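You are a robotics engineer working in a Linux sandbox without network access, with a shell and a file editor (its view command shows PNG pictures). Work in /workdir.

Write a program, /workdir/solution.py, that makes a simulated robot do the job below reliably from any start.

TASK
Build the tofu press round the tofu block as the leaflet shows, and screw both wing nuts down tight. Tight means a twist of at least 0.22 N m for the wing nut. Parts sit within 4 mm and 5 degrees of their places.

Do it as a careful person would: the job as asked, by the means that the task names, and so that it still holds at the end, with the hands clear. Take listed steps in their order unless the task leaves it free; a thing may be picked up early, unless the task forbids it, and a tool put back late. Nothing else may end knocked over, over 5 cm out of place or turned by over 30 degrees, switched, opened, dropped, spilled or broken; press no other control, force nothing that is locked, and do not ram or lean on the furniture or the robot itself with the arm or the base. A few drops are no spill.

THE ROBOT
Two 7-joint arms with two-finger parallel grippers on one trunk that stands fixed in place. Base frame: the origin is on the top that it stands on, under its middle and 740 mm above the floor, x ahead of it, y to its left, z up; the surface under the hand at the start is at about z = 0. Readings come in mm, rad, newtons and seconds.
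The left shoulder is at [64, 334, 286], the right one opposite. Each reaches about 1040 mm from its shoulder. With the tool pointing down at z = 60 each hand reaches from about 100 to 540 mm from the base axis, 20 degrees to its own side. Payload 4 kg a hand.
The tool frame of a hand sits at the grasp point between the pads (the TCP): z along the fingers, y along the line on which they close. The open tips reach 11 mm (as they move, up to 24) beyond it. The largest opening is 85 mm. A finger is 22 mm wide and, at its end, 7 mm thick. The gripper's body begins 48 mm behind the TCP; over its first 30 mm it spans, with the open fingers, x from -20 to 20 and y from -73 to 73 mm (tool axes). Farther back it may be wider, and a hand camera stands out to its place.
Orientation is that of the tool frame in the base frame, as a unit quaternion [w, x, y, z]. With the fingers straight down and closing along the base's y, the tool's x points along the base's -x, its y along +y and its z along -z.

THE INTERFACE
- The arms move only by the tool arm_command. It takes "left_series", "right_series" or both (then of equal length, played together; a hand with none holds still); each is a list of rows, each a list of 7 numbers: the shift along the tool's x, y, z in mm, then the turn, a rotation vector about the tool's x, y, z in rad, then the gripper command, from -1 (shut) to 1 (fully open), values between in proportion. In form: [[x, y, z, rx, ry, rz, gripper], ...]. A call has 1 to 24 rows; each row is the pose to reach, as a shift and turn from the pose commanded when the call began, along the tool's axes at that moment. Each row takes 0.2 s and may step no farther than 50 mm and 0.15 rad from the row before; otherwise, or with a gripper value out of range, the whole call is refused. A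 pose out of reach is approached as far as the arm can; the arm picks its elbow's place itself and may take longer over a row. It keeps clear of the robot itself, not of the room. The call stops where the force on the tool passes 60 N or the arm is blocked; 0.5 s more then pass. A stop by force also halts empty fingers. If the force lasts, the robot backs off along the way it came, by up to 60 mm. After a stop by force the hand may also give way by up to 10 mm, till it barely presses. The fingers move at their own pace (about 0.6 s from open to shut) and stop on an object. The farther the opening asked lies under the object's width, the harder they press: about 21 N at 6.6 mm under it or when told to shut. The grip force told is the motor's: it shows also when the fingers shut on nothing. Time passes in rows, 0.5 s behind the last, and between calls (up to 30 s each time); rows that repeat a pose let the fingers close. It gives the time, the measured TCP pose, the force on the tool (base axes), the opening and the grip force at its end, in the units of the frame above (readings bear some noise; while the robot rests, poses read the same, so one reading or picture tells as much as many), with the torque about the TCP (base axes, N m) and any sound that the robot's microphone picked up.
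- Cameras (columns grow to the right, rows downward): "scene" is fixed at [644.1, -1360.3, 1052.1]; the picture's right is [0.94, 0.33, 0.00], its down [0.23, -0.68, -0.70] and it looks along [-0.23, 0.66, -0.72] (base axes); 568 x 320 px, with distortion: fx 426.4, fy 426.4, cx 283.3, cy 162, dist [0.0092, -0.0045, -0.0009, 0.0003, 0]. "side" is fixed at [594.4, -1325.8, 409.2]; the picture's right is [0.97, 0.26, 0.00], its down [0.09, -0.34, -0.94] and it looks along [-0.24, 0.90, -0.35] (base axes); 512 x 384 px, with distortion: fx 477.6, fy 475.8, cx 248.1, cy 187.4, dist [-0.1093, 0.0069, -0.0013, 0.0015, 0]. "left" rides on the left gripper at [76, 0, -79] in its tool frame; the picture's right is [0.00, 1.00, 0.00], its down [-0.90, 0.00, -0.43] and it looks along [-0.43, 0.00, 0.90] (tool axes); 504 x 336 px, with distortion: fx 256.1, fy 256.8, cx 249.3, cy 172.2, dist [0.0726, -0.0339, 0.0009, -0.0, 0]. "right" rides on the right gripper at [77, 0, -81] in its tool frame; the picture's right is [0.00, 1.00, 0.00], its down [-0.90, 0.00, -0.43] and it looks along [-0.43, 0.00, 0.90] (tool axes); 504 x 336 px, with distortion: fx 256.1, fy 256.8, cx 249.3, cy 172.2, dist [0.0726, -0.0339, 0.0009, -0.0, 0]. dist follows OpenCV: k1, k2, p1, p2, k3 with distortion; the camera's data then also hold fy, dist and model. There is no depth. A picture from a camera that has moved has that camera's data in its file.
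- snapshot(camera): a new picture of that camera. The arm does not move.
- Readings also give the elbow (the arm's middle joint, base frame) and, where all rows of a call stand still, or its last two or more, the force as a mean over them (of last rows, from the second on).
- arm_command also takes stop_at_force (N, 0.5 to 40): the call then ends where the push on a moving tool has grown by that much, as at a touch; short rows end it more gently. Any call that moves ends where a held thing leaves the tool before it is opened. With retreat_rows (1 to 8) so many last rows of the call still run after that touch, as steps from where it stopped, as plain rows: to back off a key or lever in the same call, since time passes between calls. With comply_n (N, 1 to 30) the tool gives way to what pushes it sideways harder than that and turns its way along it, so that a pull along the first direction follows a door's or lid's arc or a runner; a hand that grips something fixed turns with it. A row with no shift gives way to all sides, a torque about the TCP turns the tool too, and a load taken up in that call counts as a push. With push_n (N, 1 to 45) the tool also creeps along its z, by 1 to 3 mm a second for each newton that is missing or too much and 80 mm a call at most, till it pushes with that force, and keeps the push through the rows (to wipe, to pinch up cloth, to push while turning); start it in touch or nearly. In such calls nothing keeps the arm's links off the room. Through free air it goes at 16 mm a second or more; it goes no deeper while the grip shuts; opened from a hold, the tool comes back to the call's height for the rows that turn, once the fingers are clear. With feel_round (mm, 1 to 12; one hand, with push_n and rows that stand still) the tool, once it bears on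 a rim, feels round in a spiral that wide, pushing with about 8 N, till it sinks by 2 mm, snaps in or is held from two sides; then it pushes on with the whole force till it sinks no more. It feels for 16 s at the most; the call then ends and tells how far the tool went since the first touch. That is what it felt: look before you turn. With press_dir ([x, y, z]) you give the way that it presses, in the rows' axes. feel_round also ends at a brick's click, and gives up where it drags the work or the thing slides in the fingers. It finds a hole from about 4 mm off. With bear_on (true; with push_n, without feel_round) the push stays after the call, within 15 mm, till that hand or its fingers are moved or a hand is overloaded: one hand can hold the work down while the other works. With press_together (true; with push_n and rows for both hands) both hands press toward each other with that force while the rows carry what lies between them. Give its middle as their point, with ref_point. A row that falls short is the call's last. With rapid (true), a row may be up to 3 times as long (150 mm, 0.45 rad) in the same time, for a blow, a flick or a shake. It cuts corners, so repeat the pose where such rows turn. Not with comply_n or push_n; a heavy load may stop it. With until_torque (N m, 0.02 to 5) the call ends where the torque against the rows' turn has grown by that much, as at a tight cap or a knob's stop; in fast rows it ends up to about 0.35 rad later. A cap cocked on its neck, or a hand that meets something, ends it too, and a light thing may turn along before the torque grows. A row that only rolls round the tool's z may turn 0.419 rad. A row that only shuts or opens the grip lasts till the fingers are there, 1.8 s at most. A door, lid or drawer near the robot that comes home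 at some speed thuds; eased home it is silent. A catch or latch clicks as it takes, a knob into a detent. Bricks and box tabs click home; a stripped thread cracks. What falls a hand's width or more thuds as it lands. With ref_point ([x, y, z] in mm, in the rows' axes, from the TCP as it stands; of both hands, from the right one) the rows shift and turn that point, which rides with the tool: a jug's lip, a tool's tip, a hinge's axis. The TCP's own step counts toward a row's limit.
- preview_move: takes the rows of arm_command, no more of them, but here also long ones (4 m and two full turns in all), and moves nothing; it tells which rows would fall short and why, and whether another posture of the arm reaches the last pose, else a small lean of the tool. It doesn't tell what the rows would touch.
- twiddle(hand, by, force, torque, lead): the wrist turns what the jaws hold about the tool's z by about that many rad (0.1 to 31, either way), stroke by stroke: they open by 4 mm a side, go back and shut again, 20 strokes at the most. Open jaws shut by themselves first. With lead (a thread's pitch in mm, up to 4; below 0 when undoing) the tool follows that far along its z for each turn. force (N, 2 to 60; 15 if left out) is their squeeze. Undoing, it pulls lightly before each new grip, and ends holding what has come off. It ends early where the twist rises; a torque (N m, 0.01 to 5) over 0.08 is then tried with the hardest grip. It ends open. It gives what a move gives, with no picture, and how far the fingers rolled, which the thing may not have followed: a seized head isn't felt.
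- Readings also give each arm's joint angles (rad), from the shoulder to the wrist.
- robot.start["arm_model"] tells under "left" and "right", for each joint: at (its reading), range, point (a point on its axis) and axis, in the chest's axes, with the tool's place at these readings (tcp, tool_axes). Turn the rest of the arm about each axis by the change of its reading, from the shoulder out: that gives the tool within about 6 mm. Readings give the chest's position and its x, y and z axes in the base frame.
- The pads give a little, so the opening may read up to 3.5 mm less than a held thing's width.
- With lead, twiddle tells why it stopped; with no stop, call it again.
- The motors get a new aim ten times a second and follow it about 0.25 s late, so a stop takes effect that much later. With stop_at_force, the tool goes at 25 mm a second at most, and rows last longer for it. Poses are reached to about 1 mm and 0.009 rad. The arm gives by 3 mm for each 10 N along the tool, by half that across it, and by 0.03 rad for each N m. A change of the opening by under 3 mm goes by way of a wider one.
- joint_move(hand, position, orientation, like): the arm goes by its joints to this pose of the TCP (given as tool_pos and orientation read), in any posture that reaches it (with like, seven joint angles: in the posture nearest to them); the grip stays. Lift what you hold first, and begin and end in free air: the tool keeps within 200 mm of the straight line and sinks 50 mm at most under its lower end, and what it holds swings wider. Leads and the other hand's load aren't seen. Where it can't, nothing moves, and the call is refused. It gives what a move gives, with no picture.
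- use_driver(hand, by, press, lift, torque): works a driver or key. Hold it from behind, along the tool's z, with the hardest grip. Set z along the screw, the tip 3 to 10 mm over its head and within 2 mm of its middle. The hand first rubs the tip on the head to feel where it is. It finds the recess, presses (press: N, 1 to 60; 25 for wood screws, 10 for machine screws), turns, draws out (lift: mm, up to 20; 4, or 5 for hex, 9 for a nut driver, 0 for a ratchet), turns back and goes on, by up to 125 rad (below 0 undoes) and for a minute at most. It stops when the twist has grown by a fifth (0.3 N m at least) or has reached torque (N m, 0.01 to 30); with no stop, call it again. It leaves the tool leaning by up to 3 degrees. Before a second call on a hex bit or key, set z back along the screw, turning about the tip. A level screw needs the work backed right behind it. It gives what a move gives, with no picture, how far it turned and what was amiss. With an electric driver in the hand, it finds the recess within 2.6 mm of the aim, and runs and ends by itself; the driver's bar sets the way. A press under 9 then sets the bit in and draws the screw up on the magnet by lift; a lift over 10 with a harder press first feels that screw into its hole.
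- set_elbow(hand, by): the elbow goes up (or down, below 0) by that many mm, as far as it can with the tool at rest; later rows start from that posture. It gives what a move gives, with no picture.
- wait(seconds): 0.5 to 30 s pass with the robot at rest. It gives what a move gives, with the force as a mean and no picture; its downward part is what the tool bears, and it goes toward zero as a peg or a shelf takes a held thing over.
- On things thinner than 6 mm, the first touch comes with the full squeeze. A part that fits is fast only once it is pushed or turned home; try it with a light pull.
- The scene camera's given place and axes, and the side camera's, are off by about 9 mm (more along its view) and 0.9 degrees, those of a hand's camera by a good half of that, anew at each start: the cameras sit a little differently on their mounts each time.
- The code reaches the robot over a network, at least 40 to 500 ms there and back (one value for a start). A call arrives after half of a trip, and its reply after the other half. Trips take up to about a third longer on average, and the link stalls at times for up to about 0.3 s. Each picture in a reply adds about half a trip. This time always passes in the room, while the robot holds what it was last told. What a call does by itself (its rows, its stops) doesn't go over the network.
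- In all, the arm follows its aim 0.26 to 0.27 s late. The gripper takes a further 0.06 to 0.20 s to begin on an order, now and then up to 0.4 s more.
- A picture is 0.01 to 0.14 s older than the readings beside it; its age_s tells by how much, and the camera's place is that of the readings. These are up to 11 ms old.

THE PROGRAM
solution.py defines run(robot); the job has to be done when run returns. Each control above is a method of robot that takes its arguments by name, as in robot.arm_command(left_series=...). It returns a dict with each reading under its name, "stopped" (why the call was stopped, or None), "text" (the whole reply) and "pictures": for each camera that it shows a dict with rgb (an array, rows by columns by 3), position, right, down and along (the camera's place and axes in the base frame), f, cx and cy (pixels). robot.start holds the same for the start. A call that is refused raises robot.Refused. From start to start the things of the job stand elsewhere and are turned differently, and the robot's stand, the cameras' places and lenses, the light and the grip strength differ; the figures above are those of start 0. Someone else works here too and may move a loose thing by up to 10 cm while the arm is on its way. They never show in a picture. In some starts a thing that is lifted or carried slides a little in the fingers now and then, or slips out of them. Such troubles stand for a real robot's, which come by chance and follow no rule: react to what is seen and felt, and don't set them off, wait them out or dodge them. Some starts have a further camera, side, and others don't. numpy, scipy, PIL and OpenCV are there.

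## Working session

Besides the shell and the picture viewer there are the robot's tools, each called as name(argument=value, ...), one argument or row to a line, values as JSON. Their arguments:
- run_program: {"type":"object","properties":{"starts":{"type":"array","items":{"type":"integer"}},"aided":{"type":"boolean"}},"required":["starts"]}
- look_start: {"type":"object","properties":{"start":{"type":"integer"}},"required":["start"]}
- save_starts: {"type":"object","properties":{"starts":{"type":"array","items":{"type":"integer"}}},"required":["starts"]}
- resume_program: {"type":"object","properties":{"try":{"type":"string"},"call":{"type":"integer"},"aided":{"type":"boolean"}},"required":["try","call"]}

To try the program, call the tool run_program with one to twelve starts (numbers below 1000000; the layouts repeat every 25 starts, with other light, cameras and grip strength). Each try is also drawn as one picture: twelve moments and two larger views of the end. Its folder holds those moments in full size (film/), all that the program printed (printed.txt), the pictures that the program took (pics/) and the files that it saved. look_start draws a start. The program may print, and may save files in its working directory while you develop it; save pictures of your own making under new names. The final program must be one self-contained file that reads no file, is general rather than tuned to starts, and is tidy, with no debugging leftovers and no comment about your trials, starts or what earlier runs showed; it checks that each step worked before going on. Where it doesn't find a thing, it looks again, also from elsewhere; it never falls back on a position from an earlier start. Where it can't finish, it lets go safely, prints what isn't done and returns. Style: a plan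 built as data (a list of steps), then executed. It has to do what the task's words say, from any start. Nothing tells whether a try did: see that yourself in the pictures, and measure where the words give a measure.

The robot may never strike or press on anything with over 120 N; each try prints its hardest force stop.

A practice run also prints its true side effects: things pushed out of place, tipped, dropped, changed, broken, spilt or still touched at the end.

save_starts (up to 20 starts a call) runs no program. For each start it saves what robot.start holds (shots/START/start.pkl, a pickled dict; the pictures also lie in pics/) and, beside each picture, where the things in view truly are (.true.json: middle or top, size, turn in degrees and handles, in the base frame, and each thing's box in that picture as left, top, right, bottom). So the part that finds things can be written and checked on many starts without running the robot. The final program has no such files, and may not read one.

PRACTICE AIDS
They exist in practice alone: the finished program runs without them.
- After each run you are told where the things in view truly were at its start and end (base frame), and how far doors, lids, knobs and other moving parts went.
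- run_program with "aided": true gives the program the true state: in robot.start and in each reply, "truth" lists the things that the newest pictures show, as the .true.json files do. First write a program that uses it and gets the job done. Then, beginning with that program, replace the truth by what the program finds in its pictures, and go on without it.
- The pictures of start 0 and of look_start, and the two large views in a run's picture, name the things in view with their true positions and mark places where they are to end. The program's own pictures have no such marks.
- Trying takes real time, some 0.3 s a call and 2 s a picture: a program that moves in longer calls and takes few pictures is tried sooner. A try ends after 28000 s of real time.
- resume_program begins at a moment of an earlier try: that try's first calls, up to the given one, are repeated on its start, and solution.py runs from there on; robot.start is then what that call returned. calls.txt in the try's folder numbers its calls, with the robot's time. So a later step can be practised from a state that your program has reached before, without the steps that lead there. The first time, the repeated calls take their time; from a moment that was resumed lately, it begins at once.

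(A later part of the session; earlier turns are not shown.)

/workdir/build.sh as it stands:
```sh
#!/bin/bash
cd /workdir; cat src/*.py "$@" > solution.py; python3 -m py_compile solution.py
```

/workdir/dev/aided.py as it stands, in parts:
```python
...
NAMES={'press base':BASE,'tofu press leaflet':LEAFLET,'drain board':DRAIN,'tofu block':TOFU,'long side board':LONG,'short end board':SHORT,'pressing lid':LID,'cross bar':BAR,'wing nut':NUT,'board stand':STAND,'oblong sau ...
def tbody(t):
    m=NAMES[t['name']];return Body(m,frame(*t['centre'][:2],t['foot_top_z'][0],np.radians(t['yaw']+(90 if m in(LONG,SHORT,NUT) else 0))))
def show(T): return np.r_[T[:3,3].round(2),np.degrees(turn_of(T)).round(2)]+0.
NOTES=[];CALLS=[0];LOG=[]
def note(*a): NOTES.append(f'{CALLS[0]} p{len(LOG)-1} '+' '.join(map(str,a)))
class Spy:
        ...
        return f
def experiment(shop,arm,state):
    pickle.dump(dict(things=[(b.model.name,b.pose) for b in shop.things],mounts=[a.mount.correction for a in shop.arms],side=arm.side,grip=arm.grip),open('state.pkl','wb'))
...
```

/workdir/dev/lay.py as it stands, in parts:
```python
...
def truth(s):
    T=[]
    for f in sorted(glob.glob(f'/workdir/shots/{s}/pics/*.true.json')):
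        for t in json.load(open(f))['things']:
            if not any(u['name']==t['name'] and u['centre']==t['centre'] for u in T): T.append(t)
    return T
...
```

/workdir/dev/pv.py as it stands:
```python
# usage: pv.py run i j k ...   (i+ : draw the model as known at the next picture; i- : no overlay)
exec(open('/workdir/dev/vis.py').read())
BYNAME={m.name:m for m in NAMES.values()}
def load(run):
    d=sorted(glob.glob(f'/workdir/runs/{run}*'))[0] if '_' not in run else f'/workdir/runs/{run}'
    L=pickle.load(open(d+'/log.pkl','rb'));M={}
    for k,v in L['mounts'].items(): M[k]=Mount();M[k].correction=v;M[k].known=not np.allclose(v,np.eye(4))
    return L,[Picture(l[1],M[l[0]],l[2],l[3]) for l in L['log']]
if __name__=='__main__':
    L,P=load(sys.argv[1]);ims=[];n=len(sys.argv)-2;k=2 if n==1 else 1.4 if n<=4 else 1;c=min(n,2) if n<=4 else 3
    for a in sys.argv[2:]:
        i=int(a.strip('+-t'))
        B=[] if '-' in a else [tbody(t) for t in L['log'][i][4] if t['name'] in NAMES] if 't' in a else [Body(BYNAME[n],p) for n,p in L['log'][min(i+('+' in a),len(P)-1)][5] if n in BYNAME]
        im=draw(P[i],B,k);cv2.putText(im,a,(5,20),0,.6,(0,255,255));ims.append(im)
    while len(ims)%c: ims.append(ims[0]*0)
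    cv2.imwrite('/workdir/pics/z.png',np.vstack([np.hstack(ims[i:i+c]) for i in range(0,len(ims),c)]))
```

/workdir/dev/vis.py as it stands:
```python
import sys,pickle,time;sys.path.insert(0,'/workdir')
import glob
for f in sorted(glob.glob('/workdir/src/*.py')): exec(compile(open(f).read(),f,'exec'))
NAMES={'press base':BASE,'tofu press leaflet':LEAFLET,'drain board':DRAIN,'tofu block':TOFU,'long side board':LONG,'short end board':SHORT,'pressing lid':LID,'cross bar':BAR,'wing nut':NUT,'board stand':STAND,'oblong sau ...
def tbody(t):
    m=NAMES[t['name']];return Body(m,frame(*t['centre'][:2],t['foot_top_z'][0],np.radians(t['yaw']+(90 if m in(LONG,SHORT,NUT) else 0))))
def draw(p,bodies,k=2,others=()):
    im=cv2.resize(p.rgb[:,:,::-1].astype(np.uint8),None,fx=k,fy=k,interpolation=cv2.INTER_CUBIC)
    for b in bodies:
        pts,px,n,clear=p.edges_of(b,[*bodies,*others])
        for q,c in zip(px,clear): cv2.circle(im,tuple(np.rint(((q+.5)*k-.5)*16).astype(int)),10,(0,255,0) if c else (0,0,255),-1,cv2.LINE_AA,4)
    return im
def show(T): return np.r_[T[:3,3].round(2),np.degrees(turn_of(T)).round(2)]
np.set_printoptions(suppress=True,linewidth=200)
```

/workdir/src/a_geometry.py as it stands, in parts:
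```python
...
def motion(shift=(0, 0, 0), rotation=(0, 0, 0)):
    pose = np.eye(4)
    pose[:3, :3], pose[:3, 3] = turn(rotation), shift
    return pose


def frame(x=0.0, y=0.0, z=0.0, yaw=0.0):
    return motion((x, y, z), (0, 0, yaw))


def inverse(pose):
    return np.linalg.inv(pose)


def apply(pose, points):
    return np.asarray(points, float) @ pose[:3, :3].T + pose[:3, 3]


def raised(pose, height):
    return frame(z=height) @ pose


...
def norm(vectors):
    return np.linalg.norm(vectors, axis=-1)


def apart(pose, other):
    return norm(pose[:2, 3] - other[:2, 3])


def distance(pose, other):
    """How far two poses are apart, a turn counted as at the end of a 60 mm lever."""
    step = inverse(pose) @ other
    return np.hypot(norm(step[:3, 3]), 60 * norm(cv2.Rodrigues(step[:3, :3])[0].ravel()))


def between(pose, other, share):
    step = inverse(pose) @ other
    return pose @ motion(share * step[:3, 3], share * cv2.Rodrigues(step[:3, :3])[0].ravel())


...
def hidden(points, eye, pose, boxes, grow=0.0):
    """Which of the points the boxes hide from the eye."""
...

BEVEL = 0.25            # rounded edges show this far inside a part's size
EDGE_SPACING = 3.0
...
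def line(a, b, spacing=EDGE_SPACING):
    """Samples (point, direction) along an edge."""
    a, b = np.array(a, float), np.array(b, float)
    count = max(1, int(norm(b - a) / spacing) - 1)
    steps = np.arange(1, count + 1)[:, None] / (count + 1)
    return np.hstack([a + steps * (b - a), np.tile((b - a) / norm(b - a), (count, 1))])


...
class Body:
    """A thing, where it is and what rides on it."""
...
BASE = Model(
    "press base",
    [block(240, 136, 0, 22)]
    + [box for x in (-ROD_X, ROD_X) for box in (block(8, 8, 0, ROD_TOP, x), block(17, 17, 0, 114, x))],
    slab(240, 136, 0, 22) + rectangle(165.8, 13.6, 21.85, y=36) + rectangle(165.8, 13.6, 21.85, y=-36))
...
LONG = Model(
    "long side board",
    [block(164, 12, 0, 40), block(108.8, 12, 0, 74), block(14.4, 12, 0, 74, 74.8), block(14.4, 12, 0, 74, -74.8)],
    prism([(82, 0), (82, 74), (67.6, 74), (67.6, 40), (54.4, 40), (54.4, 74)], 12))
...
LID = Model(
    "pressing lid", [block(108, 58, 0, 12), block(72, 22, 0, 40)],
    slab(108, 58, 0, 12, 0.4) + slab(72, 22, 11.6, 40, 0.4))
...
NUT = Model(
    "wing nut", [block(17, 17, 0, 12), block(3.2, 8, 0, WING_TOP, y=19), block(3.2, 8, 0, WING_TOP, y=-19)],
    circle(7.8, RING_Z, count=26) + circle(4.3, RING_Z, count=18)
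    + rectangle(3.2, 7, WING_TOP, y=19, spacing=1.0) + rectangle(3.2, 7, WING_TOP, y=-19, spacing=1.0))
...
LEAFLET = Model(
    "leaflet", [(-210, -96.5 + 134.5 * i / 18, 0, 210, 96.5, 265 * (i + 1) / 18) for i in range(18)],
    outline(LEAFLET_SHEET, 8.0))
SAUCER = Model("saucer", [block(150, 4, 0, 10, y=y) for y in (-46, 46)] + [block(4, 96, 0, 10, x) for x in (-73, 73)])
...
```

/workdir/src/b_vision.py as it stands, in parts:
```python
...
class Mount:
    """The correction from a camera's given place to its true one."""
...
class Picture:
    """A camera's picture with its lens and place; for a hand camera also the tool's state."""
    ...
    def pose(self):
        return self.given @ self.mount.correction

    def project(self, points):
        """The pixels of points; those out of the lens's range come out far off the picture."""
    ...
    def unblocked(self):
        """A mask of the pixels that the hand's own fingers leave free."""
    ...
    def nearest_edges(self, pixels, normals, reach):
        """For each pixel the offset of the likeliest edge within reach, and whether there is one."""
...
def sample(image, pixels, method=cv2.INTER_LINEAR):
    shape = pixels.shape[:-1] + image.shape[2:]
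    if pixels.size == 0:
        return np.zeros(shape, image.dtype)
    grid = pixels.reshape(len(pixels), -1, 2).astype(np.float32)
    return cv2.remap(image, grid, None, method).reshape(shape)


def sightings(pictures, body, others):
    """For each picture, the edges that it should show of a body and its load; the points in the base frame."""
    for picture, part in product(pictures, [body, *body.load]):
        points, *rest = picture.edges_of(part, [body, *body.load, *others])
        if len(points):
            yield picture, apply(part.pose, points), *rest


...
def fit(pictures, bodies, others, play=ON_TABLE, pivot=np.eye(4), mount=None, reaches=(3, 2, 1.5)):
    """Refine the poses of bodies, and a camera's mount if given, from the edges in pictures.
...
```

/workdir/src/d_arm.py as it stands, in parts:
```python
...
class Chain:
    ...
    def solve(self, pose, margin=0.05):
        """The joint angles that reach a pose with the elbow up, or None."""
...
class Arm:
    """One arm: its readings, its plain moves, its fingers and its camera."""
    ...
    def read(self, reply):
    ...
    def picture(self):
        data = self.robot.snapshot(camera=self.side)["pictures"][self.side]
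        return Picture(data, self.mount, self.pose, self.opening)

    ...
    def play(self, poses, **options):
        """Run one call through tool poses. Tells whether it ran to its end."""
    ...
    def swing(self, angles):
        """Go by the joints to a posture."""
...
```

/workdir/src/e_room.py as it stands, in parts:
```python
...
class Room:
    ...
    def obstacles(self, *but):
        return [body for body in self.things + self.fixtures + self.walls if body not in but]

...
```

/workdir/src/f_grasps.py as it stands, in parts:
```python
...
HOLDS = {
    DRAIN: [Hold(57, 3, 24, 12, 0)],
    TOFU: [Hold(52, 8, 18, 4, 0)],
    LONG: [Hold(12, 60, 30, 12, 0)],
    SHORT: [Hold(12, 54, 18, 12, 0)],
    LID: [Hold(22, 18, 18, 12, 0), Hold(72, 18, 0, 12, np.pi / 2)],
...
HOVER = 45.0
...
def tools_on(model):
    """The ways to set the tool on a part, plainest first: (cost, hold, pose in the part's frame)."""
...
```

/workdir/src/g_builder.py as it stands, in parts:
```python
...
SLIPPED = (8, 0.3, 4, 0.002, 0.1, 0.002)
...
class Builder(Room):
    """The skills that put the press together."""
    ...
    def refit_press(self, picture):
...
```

View /workdir/pics/z.png

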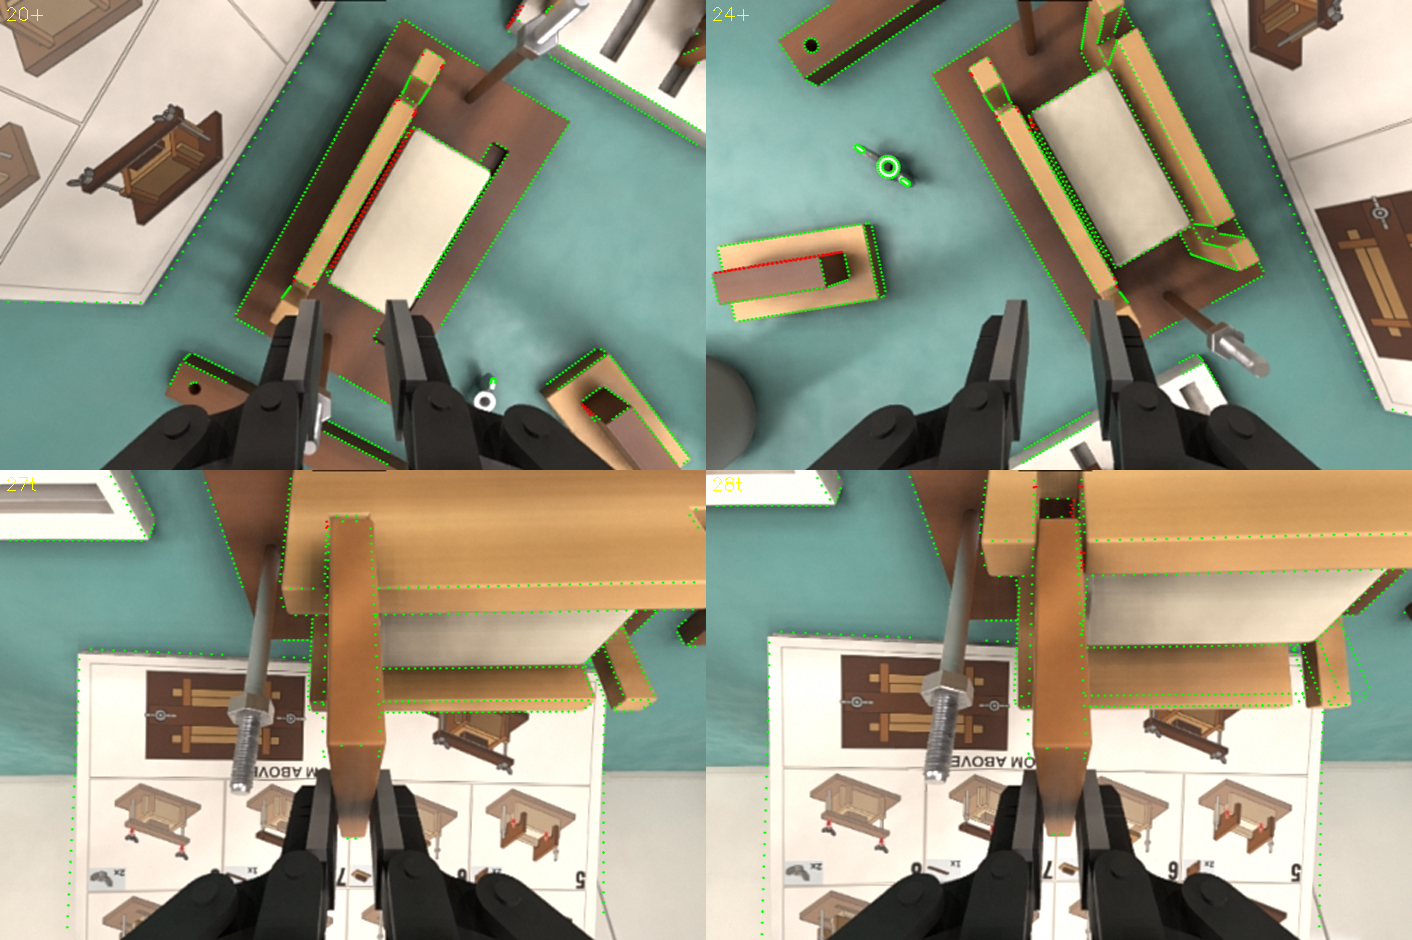

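```bash
cd /workdir
sed -n '1,/^def experiment/p' dev/aided.py | head -n -1 > dev/common.py
python3 - <<'EOF'
s=open('/workdir/dev/aided.py').read();open('/workdir/dev/aided.py','w').write(s[s.index('def experiment'):])
EOF
cat > dev/resume.py <<'EOF'
def restore(robot,run,pic,held=None,width=0):
    L=pickle.load(open(f'/workdir/runs/{run}/log.pkl','rb'));robot=Spy(robot);robot.start=L['start'];room=Builder(robot)
    r=robot.wait(seconds=.5);BY={m.name:m for m in NAMES.values()}
    for a in room.arms:
        a.read(r);a.aim=a.pose;a.mount.correction=L['mounts'][a.side];a.mount.known=not np.allclose(a.mount.correction,np.eye(4));a.width=a.opening
        if a.pose[2,3]>900: room.parked.add(a)
    l=L['log'][pic];room.things=[Body(BY[n],p) for n,p in l[5]];arm=[a for a in room.arms if a.side==l[0]][0]
    room.base=[b for b in room.things if b.model is BASE][0]
    room.base.load=[b for b in room.things if b.pose[2,3]>12]
    if held:
        near=L['log'][pic-1][2];b=min((b for b in room.things if b.model is held),key=lambda b:apart(b.pose,near))
        tool=min((t for c,h,t in tools_on(held)),key=lambda t:distance(raised(b.pose@t,HOVER),near))
        arm.held,arm.grip,arm.width=b,inverse(tool),width
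    def picf(self):
        r=self.robot.snapshot(camera=self.side);d=r['pictures'][self.side]
        LOG.append((self.side,d,self.pose,self.opening,r.get('truth'),[(b.model.name,b.pose) for b in room.things]));return Picture(d,self.mount,self.pose,self.opening)
    Arm.picture=picf
    return room,arm
def run(robot):
    room=None
    try:
        room,arm=restore(robot,*WHERE);trial(room,arm)
    except Exception: note(traceback.format_exc())
    finally:
        open('notes.txt','w').write('\n'.join(NOTES)+'\n')
        if room: pickle.dump(dict(log=LOG,start=room.robot.start,mounts={a.side:a.mount.correction for a in room.arms}),open('log.pkl','wb'))
EOF
cat > dev/x1.py <<'EOF'
WHERE=('012_start114',19,LONG)
def trial(room,arm):
    rng=np.random.default_rng(1);now=inverse(room.base.pose)@arm.pose@arm.grip
    seat=min((frame(y=36,z=16,yaw=y) for y in(0,np.pi)),key=lambda s:distance(s,now));s=np.sign(seat[1,1]*seat[1,3])
    def state(w): note(w,show(inverse(room.base.pose@seat)@arm.pose@arm.grip),arm.force,arm.moment,str(arm.stopped)[30:50])
    for i in range(12):
        p=arm.picture();b=arm.held;b.pose=arm.pose@arm.grip
        fit([p],[b],room.obstacles(),SLIPPED,inverse(arm.grip),reaches=(5,3,2,1.5));note('slip',show(inverse(arm.pose@arm.grip)@b.pose));room.refit_press(p)
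        e=rng.normal(0,[.7,.5,.003]);note('err',e.round(3))
        c=np.array([82,6*s,0])
        def W(dx,dy,z,roll,pitch): return room.base.pose@seat@frame(e[0],e[1],0,e[2])@motion(c+(dx,s*dy,z))@motion(rotation=(0,pitch,0))@motion(rotation=(-s*roll,0,0))@motion(-c)@inverse(arm.grip)
        r,t=.16,.06
        arm.swing(arm.chain.solve(W(0,0,45,0,0)))
        way=[(-4,.5,26,r,t,3),(-4,0,10,r,t,3),(-4,-1.2,8,r,t,1),(-4,-1.2,3,r,t,3),(-4,1.6,2.5,r,t,3),(-4,1,2.5,0,t,3),(2.2,.3,2.5,0,t,3),(2.2,0,2,0,0,3),(0,0,1,0,0,1)]
        poses=[arm.aim]
        for *w,n in way:
            a=poses[-1];poses+=[between(a,W(*w),(k+1)/n) for k in range(n)]
        arm.play(poses[1:],stop_at_force=12);state('in')
        arm.play([arm.aim]*6,push_n=6,press_dir=(-arm.aim[2,:3]).tolist());state('pushed')
        arm.line(raised(arm.aim,45),5)
EOF
sed -i 's/^BEVEL = 0.25 /BEVEL = 0.15 /' src/a_geometry.py
./build.sh dev/common.py dev/resume.py dev/x1.py
```

```text
(no output)
```

resume_program(
  try="012_start114",
  call=87,
  aided=true,
)

```text
start 114: the program ran to its end; ended at 343 s after 61 calls; force stops 0; side effects: tp side0 is still touched; picture: runs/013_start114/film.png
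truly, at the start (base frame, mm): drain board middle [188.0, -28.0, 8.0], turned -61.0 degrees; tofu block middle [365.0, -532.0, 18.0], turned -58.0 degrees; long side board middle [589.0, -396.0, 43.0], turned 42.0 degrees; long side board middle [625.0, -364.0, 43.0], turned 42.0 degrees; short end board middle [517.0, -459.0, 40.0], turned 42.0 degrees; short end board middle [553.0, -428.0, 40.0], turned 42.0 degrees; pressing lid middle [391.0, -316.0, 20.0], turned -47.0 degrees; cross bar middle [151.0, -142.0, 8.0], turned -28.0 degrees; wing nut middle [285.0, -409.0, 11.0], turned 103.0 degrees; wing nut middle [328.0, -33.0, 11.0], turned -37.0 degrees; tofu press leaflet middle [547.0, 54.0, 133.0], turned -34.0 degrees; press base middle [438.0, -198.0, 71.0], turned -45.0 degrees; board stand middle [571.0, -412.0, 8.0], turned -48.0 degrees; oblong saucer middle [690.0, -534.0, 5.0], turned 45.0 degrees
truly, at the end (base frame, mm): drain board middle [437.0, -197.0, 30.0], turned -45.0 degrees; tofu block middle [437.0, -197.0, 56.0], turned -45.0 degrees; long side board middle [463.0, -170.0, 96.0], turned 45.0 degrees; long side board middle [625.0, -364.0, 43.0], turned 42.0 degrees; short end board middle [517.0, -459.0, 40.0], turned 42.0 degrees; short end board middle [553.0, -428.0, 40.0], turned 42.0 degrees; pressing lid middle [391.0, -316.0, 20.0], turned -47.0 degrees; cross bar middle [151.0, -142.0, 8.0], turned -28.0 degrees; wing nut middle [285.0, -409.0, 11.0], turned 103.0 degrees; wing nut middle [328.0, -33.0, 11.0], turned -37.0 degrees; press base middle [437.0, -197.0, 71.0], turned -45.0 degrees; tofu press leaflet middle [547.0, 54.0, 133.0], turned -34.0 degrees; board stand middle [571.0, -412.0, 8.0], turned -48.0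 degrees
```

```bash
cd /workdir; d=$(ls -d runs/* | tail -1); echo $d; cat $d/notes.txt
```

```text
runs/013_start114
2 p0 slip [ 0.8   0.32 -1.91  0.01 -0.38  0.  ]
2 p0  base [ 0.38 -0.06 -0.07] 0.89
2 p0 err [0.242 0.411 0.001]
4 p0 in [-0.68 -0.39  4.81  0.1   0.66  0.04] [-1.6 -0.9  8.1] [-0.27 -0.11 -0.05] 
5 p0 pushed [-0.78 -0.47  4.81 -0.05  0.72  0.04] [-0.2 -0.3  4. ] [-0.2  -0.19 -0.02] 
7 p1 slip [ 2.46  0.54 -2.14  0.02 -1.77 -0.04]
7 p1  base [-0.03 -0.3   0.01] 0.87
7 p1 err [-0.912  0.453  0.001]
9 p1 in [-0.47 -0.12  4.71 -0.43  0.44  0.03] [-1.5  1.1  5.7] [-0.21 -0.14 -0.06] 
10 p1 pushed [-0.88 -0.4   4.8  -0.28  0.38 -0.08] [-1.7  0.6  4.5] [-0.19 -0.14 -0.05] 
12 p2 slip [ 1.91  0.54 -1.77  0.02 -1.12 -0.02]
12 p2  base [-0.3   0.04  0.02] 0.89
12 p2 err [-0.376  0.291  0.001]
14 p2 in [-0.82 -0.66  4.81 -0.01  0.62 -0.09] [-0.8 -0.3  5.6] [-0.24 -0.2  -0.02] 
15 p2 pushed [-0.97 -0.8   4.71 -0.01  0.62 -0.09] [-1.3 -0.7  5.7] [-0.26 -0.18 -0.03] 
17 p3 slip [ 2.29  0.19 -1.59  0.01 -1.7  -0.01]
17 p3  base [0.3  0.23 0.01] 0.84
17 p3 err [0.206 0.014 0.002]
19 p3 in [-0.55 -0.81  7.11 -0.26  0.63  0.  ] [0.5 0.1 0.4] [ 0.13  0.05 -0.03] : the force on the t
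20 p3 pushed [-0.55 -1.1   7.11 -0.26  0.64  0.11] [-0.4  0.   4.7] [0.06 0.12 0.  ] 
22 p4 slip [ 2.58  0.33 -4.4   0.01 -1.56  0.02]
22 p4  base [-0.37 -0.02  0.01] 0.85
22 p4 err [-0.516 -0.081 -0.001]
24 p4 in [-0.9  -0.48  6.8  -0.07  0.47  0.1 ] [ 1.2 -0.4  0.7] [ 0.05  0.01 -0.01] : the force on the t
25 p4 pushed [-0.96 -0.61  6.8   0.04  0.51  0.1 ] [-0.5 -0.6  4.1] [ 0.04  0.1  -0.01] 
27 p5 slip [ 2.41  0.16 -3.61  0.01 -1.51  0.  ]
27 p5  base [-0.17  0.    0.03] 0.84
27 p5 err [ 0.419  0.02  -0.001]
29 p5 in [-1.42 -0.6   6.41 -0.24  0.89 -0.19] [-0.1 -0.4  0.5] [ 0.03 -0.01  0.  ] : the force on the t
30 p5 pushed [-1.56 -0.65  6.41 -0.14  0.93 -0.19] [-0.5 -1.   4.1] [-0.01  0.08 -0.05] 
32 p6 slip [ 2.29  0.32 -3.17  0.02 -1.57 -0.02]
32 p6  base [0.12 0.11 0.01] 0.9
32 p6 err [-0.547 -0.129  0.   ]
34 p6 in [-1.32 -0.85  6.21 -0.35  0.85 -0.05] [-1.2  0.  10.1] [-0.21 -0.16 -0.04] 
35 p6 pushed [-1.01 -0.38  6.21 -0.37  0.59 -0.2 ] [0.5 0.9 4.4] [-0.14 -0.18 -0.04] 
37 p7 slip [ 1.64  0.39 -2.92  0.02 -1.25  0.  ]
37 p7  base [ 0.15 -0.26 -0.03] 0.87
37 p7 err [-0.193  0.647  0.003]
39 p7 in [-0.4   0.18  6.11 -0.05  0.72  0.23] [-2.9  2.2  9.2] [-0.21 -0.13 -0.06] 
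40 p7 pushed [-0.82  0.3   5.91 -0.11  0.57  0.23] [-1.2  1.4  5.3] [-0.11 -0.17  0.03] 
42 p8 slip [ 2.14  0.51 -3.02  0.01 -1.53 -0.01]
42 p8  base [-0.6  -0.38  0.13] 0.92
42 p8 err [-1.898 -0.945 -0.001]
44 p8 in [-0.8  -2.08  5.7  -0.17  0.42  0.1 ] [-2.7  1.3  9.7] [-0.23 -0.11 -0.06] 
45 p8 pushed [-1.   -2.17  5.7  -0.24  0.27  0.1 ] [-1.3  0.8  4.8] [-0.17 -0.08  0.02] 
47 p9 slip [ 0.49  0.27 -1.61  0.01 -0.01 -0.01]
47 p9  base [-0.1   0.42 -0.04] 0.9
47 p9 err [-0.296  0.107  0.001]
49 p9 in [-1.18 -0.55  5.61 -0.09  0.83 -0.12] [-1.1 -1.   7.1] [-0.28 -0.13  0.01] 
50 p9 pushed [-1.12 -0.65  5.61 -0.31  0.74 -0.12] [-1.3  0.4  5.9] [-0.25 -0.22  0.04] 
52 p10 slip [ 2.48  0.4  -3.02  0.02 -1.59  0.  ]
52 p10  base [-0.17 -0.19  0.07] 0.85
52 p10 err [ 1.482 -0.556 -0.001]
54 p10 in [-0.56 -1.25  5.51 -0.2   0.79 -0.18] [-0.1 -1.2  8.5] [-0.26 -0.23  0.08] 
55 p10 pushed [-0.56 -1.19  5.51 -0.31  0.74 -0.18] [ 1.1 -1.9  5. ] [-0.24 -0.25  0.04] 
57 p11 slip [ 6.22  0.47 -2.63  0.01 -4.77 -0.02]
57 p11  base [-0.36  0.13  0.08] 0.88
57 p11 err [1.43  0.323 0.002]
59 p11 in [-1.11 -1.51  9.03 -0.42  1.31 -0.01] [0.9 0.2 1.2] [0.2  0.11 0.01] : the force on the t
60 p11 pushed [-1.39 -1.65  8.63 -0.42  1.31 -0.01] [-0.1 -0.2  4.7] [0.16 0.26 0.01] 
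```

```bash
cd /workdir; cat > dev/inhand.py <<'EOF'
exec(open('/workdir/dev/pv.py').read().split("if __name__")[0])
for run in sys.argv[1:]:
    L,P=load(run);print(run)
    for i,l in enumerate(L['log']):
        for t in l[4]:
            if t['name'] in NAMES and NAMES[t['name']] in HOLDS and norm(np.array(t['centre'])-l[2][:3,3])<70 and any(abs(h.width-l[3])<3 for h in HOLDS[NAMES[t['name']]]):
                print(i,t['name'],'centre in tool',apply(inverse(l[2]),t['centre']).round(1),'tilt',t['tilt'],t['foot_top_z'])
EOF
python3 dev/inhand.py 013 012_start114 012_start13 011
```

```text
013
0 long side board centre in tool [-0.2  0.1 52.8] tilt 0 [59.0, 134.0]
1 long side board centre in tool [-1.2  0.  52.6] tilt 1 [58.0, 133.0]
2 long side board centre in tool [-0.4  0.2 51.8] tilt 1 [57.0, 133.0]
3 long side board centre in tool [-1.3 -0.  52.1] tilt 1 [57.0, 133.0]
4 long side board centre in tool [-1.   1.3 54.5] tilt 1 [57.0, 132.0]
5 long side board centre in tool [-0.9  0.  54.4] tilt 1 [58.0, 133.0]
6 long side board centre in tool [-1.3  0.5 53.5] tilt 1 [59.0, 133.0]
7 long side board centre in tool [-0.8  0.8 54.1] tilt 1 [58.0, 133.0]
8 long side board centre in tool [-0.8  0.5 53.6] tilt 0 [58.0, 133.0]
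9 long side board centre in tool [-0.7  0.3 53. ] tilt 1 [58.0, 134.0]
10 long side board centre in tool [-1.   0.  53.5] tilt 1 [58.0, 133.0]
11 long side board centre in tool [-1.5  0.2 56.5] tilt 0 [54.0, 129.0]
012_start114
11 drain board centre in tool [ 6.5 -0.1 15.8] tilt 0 [56.0, 72.0]
15 tofu block centre in tool [ 1.7 -0.2 11.8] tilt 0 [63.0, 99.0]
19 long side board centre in tool [ 0.1 -0.  52.3] tilt 0 [59.0, 134.0]
20 long side board centre in tool [-0.7 -0.1 51.3] tilt 0 [58.0, 133.0]
21 long side board centre in tool [-0.7 -0.3 50.9] tilt 0 [60.0, 134.0]
25 long side board centre in tool [-0.4 -0.1 50.6] tilt 0 [59.0, 133.0]
26 long side board centre in tool [-0.3  0.1 49.7] tilt 0 [59.0, 134.0]
27 long side board centre in tool [-1.4 -0.  49. ] tilt 2 [60.0, 134.0]
28 long side board centre in tool [-1.4  0.1 49.6] tilt 0 [61.0, 136.0]
32 short end board centre in tool [ 5.4 -0.4 48. ] tilt 1 [81.0, 149.0]
33 short end board centre in tool [ 6.6 -0.1 47.3] tilt 6 [74.0, 154.0]
37 short end board centre in tool [ 9.9  0.  53.8] tilt 2 [72.0, 145.0]
38 short end board centre in tool [10.2  0.3 52.9] tilt 5 [71.0, 149.0]
39 short end board centre in tool [ 6.9  0.6 52.4] tilt 1 [74.0, 143.0]
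40 short end board centre in tool [ 7.6  0.7 51.9] tilt 0 [79.0, 147.0]
012_start13
11 drain board centre in tool [ 5.5 -0.1 16.6] tilt 0 [55.0, 71.0]
15 tofu block centre in tool [18.5  0.5 10.7] tilt 0 [63.0, 100.0]
19 long side board centre in tool [-0.1 -0.  46.5] tilt 1 [64.0, 138.0]
23 long side board centre in tool [-1.1  0.4 46.9] tilt 0 [63.0, 137.0]
27 short end board centre in tool [18.1 -0.2 43. ] tilt 0 [80.0, 148.0]
28 short end board centre in tool [18.8 -0.6 42.3] tilt 1 [79.0, 148.0]
011
11 drain board centre in tool [ 5.7  0.1 17. ] tilt 0 [0.0, 16.0]
12 drain board centre in tool [ 4.8 -0.  16.7] tilt 0 [55.0, 71.0]
16 tofu block centre in tool [18.   0.5 10.6] tilt 0 [4.0, 40.0]
17 tofu block centre in tool [18.6  0.5 10.4] tilt 0 [64.0, 100.0]
21 long side board centre in tool [ 0.7 -0.2 47.7] tilt 0 [6.0, 80.0]
21 long side board centre in tool [  0.3 -48.2  47.8] tilt 0 [6.0, 80.0]
21 short end board centre in tool [ 1.  47.8 50.6] tilt 0 [6.0, 74.0]
22 long side board centre in tool [ 1.   0.1 47.7] tilt 0 [63.0, 137.0]
26 long side board centre in tool [-0.5 -0.2 46.5] tilt 0 [6.0, 80.0]
27 long side board centre in tool [-0.2  0.3 46.3] tilt 0 [63.0, 137.0]
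31 short end board centre in tool [19.5 -0.3 42.9] tilt 0 [6.0, 74.0]
31 short end board centre in tool [19.9 47.7 43. ] tilt 0 [6.0, 74.0]
32 short end board centre in tool [19.7  0.3 43.3] tilt 0 [81.0, 150.0]
36 short end board centre in tool [ 6.1  0.3 48.1] tilt 0 [6.0, 74.0]
37 short end board centre in tool [ 6.4 -0.4 47.2] tilt 0 [82.0, 150.0]
41 pressing lid centre in tool [ 0.8  0.1 22.4] tilt 0 [0.0, 40.0]
42 pressing lid centre in tool [ 0.3 -0.2 23.1] tilt 0 [114.0, 154.0]
46 cross bar centre in tool [-0.3  0.7 18.2] tilt 0 [0.0, 16.0]
47 cross bar centre in tool [-0.6  0.1 18.1] tilt 0 [167.0, 183.0]
51 wing nut centre in tool [ 0.  -0.1 16.5] tilt 1 [0.0, 22.0]
52 wing nut centre in tool [ 0.5  0.2 16.4] tilt 1 [166.0, 189.0]
```

```bash
cd /workdir; cat > dev/t2.py <<'EOF'
exec(open('/workdir/dev/pv.py').read().split("if __name__")[0])
for run in ['011','012_start13','012_start114','012_start119']:
  for g in (1,1.5,2.2):
    L,P=load(run);m=P[2].mount
    for p in P: p.rgb=(200*(p.rgb/200)**g).astype(np.float32)
    B=[tbody(t) for t in L['truth']];use=[b for b in B if b.model not in (LEAFLET,SAUCER,NUT)]
    if '119' in run: m.correction=np.eye(4)
    fit(P[2:9],[],B) if 0 else None
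    if '119' in run: fit(P[2:9],use,B,(.01,.01,.001,1e-6,1e-6,1e-4),mount=m,reaches=(12,10,8,6,4,3))
    fit(P[2:9],use,B,mount=m)
    R=[]
    for b in use:
        for p,pts,px,n,clear in sightings(P[2:9],b,B):
            o,f=p.nearest_edges(px,n,1.5);a=sample(p.rgb,px+2*n).mean(1);c=sample(p.rgb,px-2*n).mean(1)
            k=f&clear&(np.abs(np.log((a+5)/(c+5)))>.3*g);R.append((o*np.sign(c-a))[k])
    print(run,g,show(m.correction),'bloom',np.median(np.concatenate(R)).round(2),'mad',np.median(np.abs(np.concatenate(R))).round(3),[(b.model.name[:5],float(np.median(r).round(2))) for b,r in zip(use,R) if len(r)>20 and g==1])
L,P=load('012_start114');L2,P2=load('012_start13')
cv2.imwrite('pics/z.png',np.hstack([cv2.resize(p.rgb[:,190:320,::-1].astype(np.uint8),None,fx=3,fy=3,interpolation=cv2.INTER_CUBIC) for p in (P[19],P[25],P2[19],P2[23])]))
EOF
python3 dev/t2.py
```

```text
011 1 [-0.29 -3.34  0.45  0.1  -0.29  0.2 ] bloom 0.13 mad 0.2 [('drain', 0.33), ('tofu ', 0.38), ('long ', 0.42), ('long ', 0.18), ('short', -0.26), ('press', 0.19), ('cross', 0.08), ('press', 0.31)]
011 1.5 [-0.3  -3.36  0.45  0.09 -0.29  0.2 ] bloom 0.1 mad 0.19 []
011 2.2 [-0.34 -3.34  0.46  0.1  -0.28  0.2 ] bloom 0.05 mad 0.17 []
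012_start13 1 [-0.47 -3.41  0.43  0.09 -0.25  0.22] bloom 0.12 mad 0.208 [('drain', 0.3), ('tofu ', 0.34), ('long ', 0.44), ('long ', 0.35), ('short', -0.26), ('press', 0.05), ('cross', 0.2), ('press', 0.27)]
012_start13 1.5 [-0.47 -3.38  0.4   0.09 -0.25  0.22] bloom 0.09 mad 0.197 []
012_start13 2.2 [-0.51 -3.36  0.4   0.1  -0.25  0.23] bloom 0.04 mad 0.168 []
012_start114 1 [ 2.48  3.74 -7.14  0.29 -0.08  0.02] bloom 0.08 mad 0.196 [('drain', 0.29), ('long ', 0.3), ('long ', 0.37), ('short', 0.34), ('short', 0.12), ('press', -0.06), ('cross', -0.18), ('press', 0.12), ('board', 0.13)]
012_start114 1.5 [ 2.49  3.76 -7.23  0.3  -0.08  0.02] bloom 0.05 mad 0.18 []
012_start114 2.2 [ 2.48  3.79 -7.34  0.3  -0.08  0.02] bloom -0.01 mad 0.179 []
012_start119 1 [-3.85 -2.51 -0.2  -0.27  0.26 -0.36] bloom 0.09 mad 0.184 [('drain', 0.32), ('tofu ', 0.2), ('long ', 0.35), ('long ', 0.37), ('short', -0.52), ('short', -0.12), ('cross', 0.06), ('press', 0.04), ('board', 0.29)]
012_start119 1.5 [-3.83 -2.58 -0.25 -0.28  0.26 -0.35] bloom 0.06 mad 0.167 []
012_start119 2.2 [-3.84 -2.66 -0.37 -0.29  0.26 -0.35] bloom -0.03 mad 0.167 []
```

View /workdir/pics/z.png

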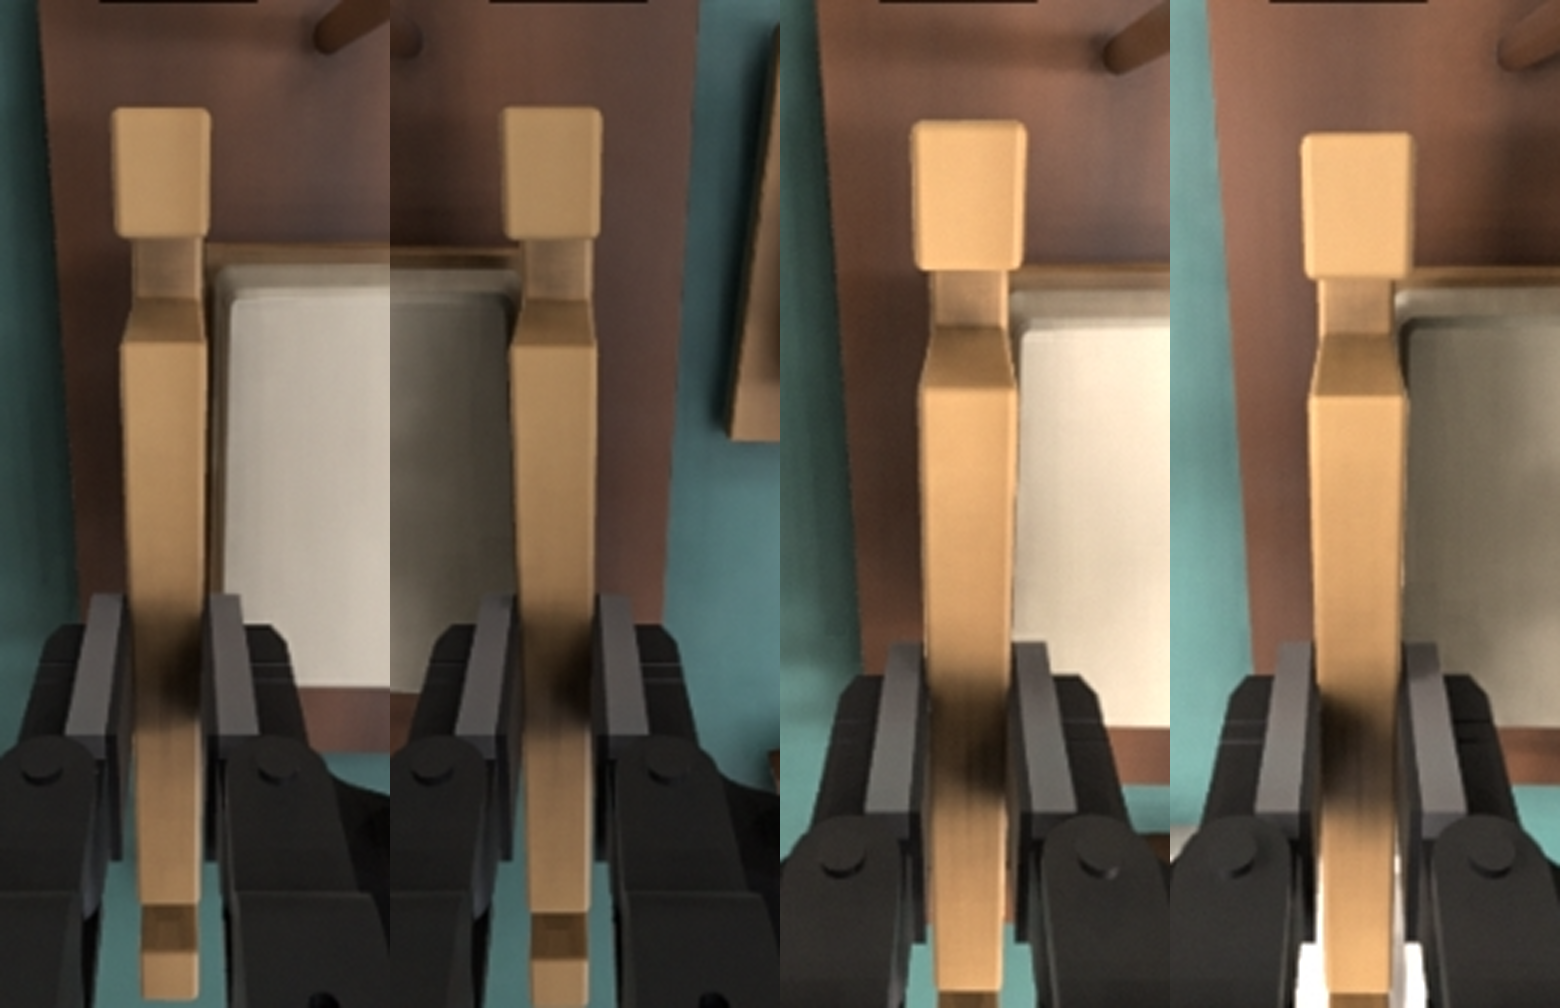

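```bash
cd /workdir
cat > dev/col.py <<'EOF'
exec(open('/workdir/dev/vis.py').read())
sys.path.insert(0,'dev');from lay import truth
R={}
for s in range(30):
    d=pickle.load(open(f'shots/{s}/start.pkl','rb'));B=[tbody(t) for t in truth(s) if t['name'] in NAMES]
    for c in('left','right'):
        q=np.array(d[c+'_orientation']);tool=motion(d[c+'_tool_pos'],Rotation.from_quat(np.roll(q,-1)).as_rotvec())
        p=Picture(d['pictures'][c],Mount(),tool,85);lg=np.log(cv2.blur(np.float32(d['pictures'][c]['rgb']),(3,3))+6);F=np.dstack([lg[...,1]-lg[...,0],lg[...,2]-lg[...,1],lg[...,1]]);U=p.unblocked()>0
        m=(F[...,0]>.2)&U
        if m.mean()<.03: continue
        tab=np.median(F[m],0);R.setdefault('table',[]).append(np.r_[tab,np.percentile(F[m][:,0],1),np.percentile(F[m][:,2],[2,98])-tab[2]])
        for b in B:
            if b.model in(LEAFLET,NUT): continue
            k=b.model.boxes[1 if b.model in(LID,LONG) else 0]
            if b.model is SAUCER: k=np.array([-60,-35,0,60,35,4])
            g=np.array(list(product(np.linspace(k[0],k[3],9)[1:-1],np.linspace(k[1],k[4],9)[2:-2],[k[5]+.1])));pts=apply(b.pose,g);px=p.project(pts)
            v=sample(U.astype(np.uint8),px,0)>0
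            for o in B: v&=~hidden(pts,p.pose[:3,3],o.pose,o.model.boxes,0 if o is b else 5)
            if v.sum()>12: f=np.median(sample(F,px[v]),0);R.setdefault(b.model.name,[]).append(np.r_[f,f-tab])
for k,v in R.items():
    v=np.array(v);print(f'{k:16}',len(v),*[np.percentile(v[:,i],[0,15,50,85,100]).round(2) for i in range(6)])
EOF
python3 dev/col.py
```

```text
table            60 [0.23 0.29 0.32 0.36 0.42] [-0.11 -0.05 -0.02  0.    0.07] [4.23 4.48 4.68 4.87 5.04] [0.2  0.21 0.23 0.25 0.29] [-1.08 -0.94 -0.57 -0.47 -0.32] [0.07 0.12 0.16 0.25 0.42]
tofu block       19 [-0.13 -0.09 -0.07 -0.01  0.02] [-0.2  -0.12 -0.09 -0.06 -0.03] [4.95 5.08 5.19 5.33 5.46] [-0.4  -0.39 -0.38 -0.37 -0.37] [-0.09 -0.08 -0.08 -0.07 -0.07] [0.08 0.26 0.36 0.46 0.5 ]
long side board  53 [-0.36 -0.29 -0.24 -0.14  0.3 ] [-0.48 -0.4  -0.33 -0.24 -0.05] [4.04 4.48 4.72 4.88 5.28] [-0.66 -0.6  -0.58 -0.49  0.  ] [-0.46 -0.37 -0.32 -0.26 -0.03] [-0.81 -0.3  -0.08  0.29  0.56]
short end board  42 [-0.48 -0.43 -0.38 -0.31  0.08] [-0.55 -0.47 -0.4  -0.31 -0.06] [3.94 4.4  4.5  4.63 4.84] [-0.78 -0.74 -0.7  -0.64 -0.28] [-0.51 -0.45 -0.39 -0.28 -0.06] [-0.83 -0.46 -0.35 -0.25  0.1 ]
saucer           10 [0.08 0.09 0.11 0.16 0.17] [0.06 0.06 0.07 0.1  0.12] [4.87 4.89 5.01 5.08 5.12] [-0.2  -0.2  -0.2  -0.18 -0.17] [0.09 0.1  0.1  0.11 0.12] [0.08 0.11 0.2  0.32 0.36]
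drain board      8 [-0.26 -0.25 -0.23 -0.21 -0.2 ] [-0.4  -0.39 -0.37 -0.34 -0.32] [4.62 4.64 4.79 4.87 4.96] [-0.6  -0.6  -0.59 -0.57 -0.53] [-0.36 -0.35 -0.34 -0.33 -0.32] [0.02 0.11 0.18 0.22 0.26]
cross bar        6 [-0.36 -0.35 -0.33 -0.32 -0.31] [-0.28 -0.28 -0.26 -0.24 -0.22] [4.   4.03 4.09 4.18 4.26] [-0.73 -0.71 -0.7  -0.68 -0.67] [-0.29 -0.27 -0.25 -0.22 -0.2 ] [-0.51 -0.47 -0.43 -0.41 -0.38]
press base       29 [-0.49 -0.4  -0.32 -0.26 -0.21] [-0.39 -0.32 -0.23 -0.13 -0.05] [3.82 3.95 4.02 4.21 4.47] [-0.72 -0.7  -0.67 -0.61 -0.53] [-0.31 -0.28 -0.19 -0.13 -0.09] [-0.91 -0.83 -0.53 -0.29 -0.17]
pressing lid     9 [-0.44 -0.41 -0.37 -0.2  -0.07] [-0.38 -0.34 -0.24 -0.12 -0.07] [3.95 4.02 4.2  4.52 4.65] [-0.75 -0.69 -0.65 -0.56 -0.44] [-0.3  -0.28 -0.2  -0.09 -0.07] [-0.81 -0.8  -0.6  -0.16 -0.01]
board stand      4 [-0.17 -0.17 -0.15 -0.11 -0.1 ] [-0.23 -0.2  -0.14 -0.12 -0.11] [3.79 3.97 4.18 4.31 4.42] [-0.54 -0.54 -0.52 -0.48 -0.45] [-0.19 -0.19 -0.16 -0.09 -0.06] [-0.72 -0.58 -0.4  -0.36 -0.33]
```

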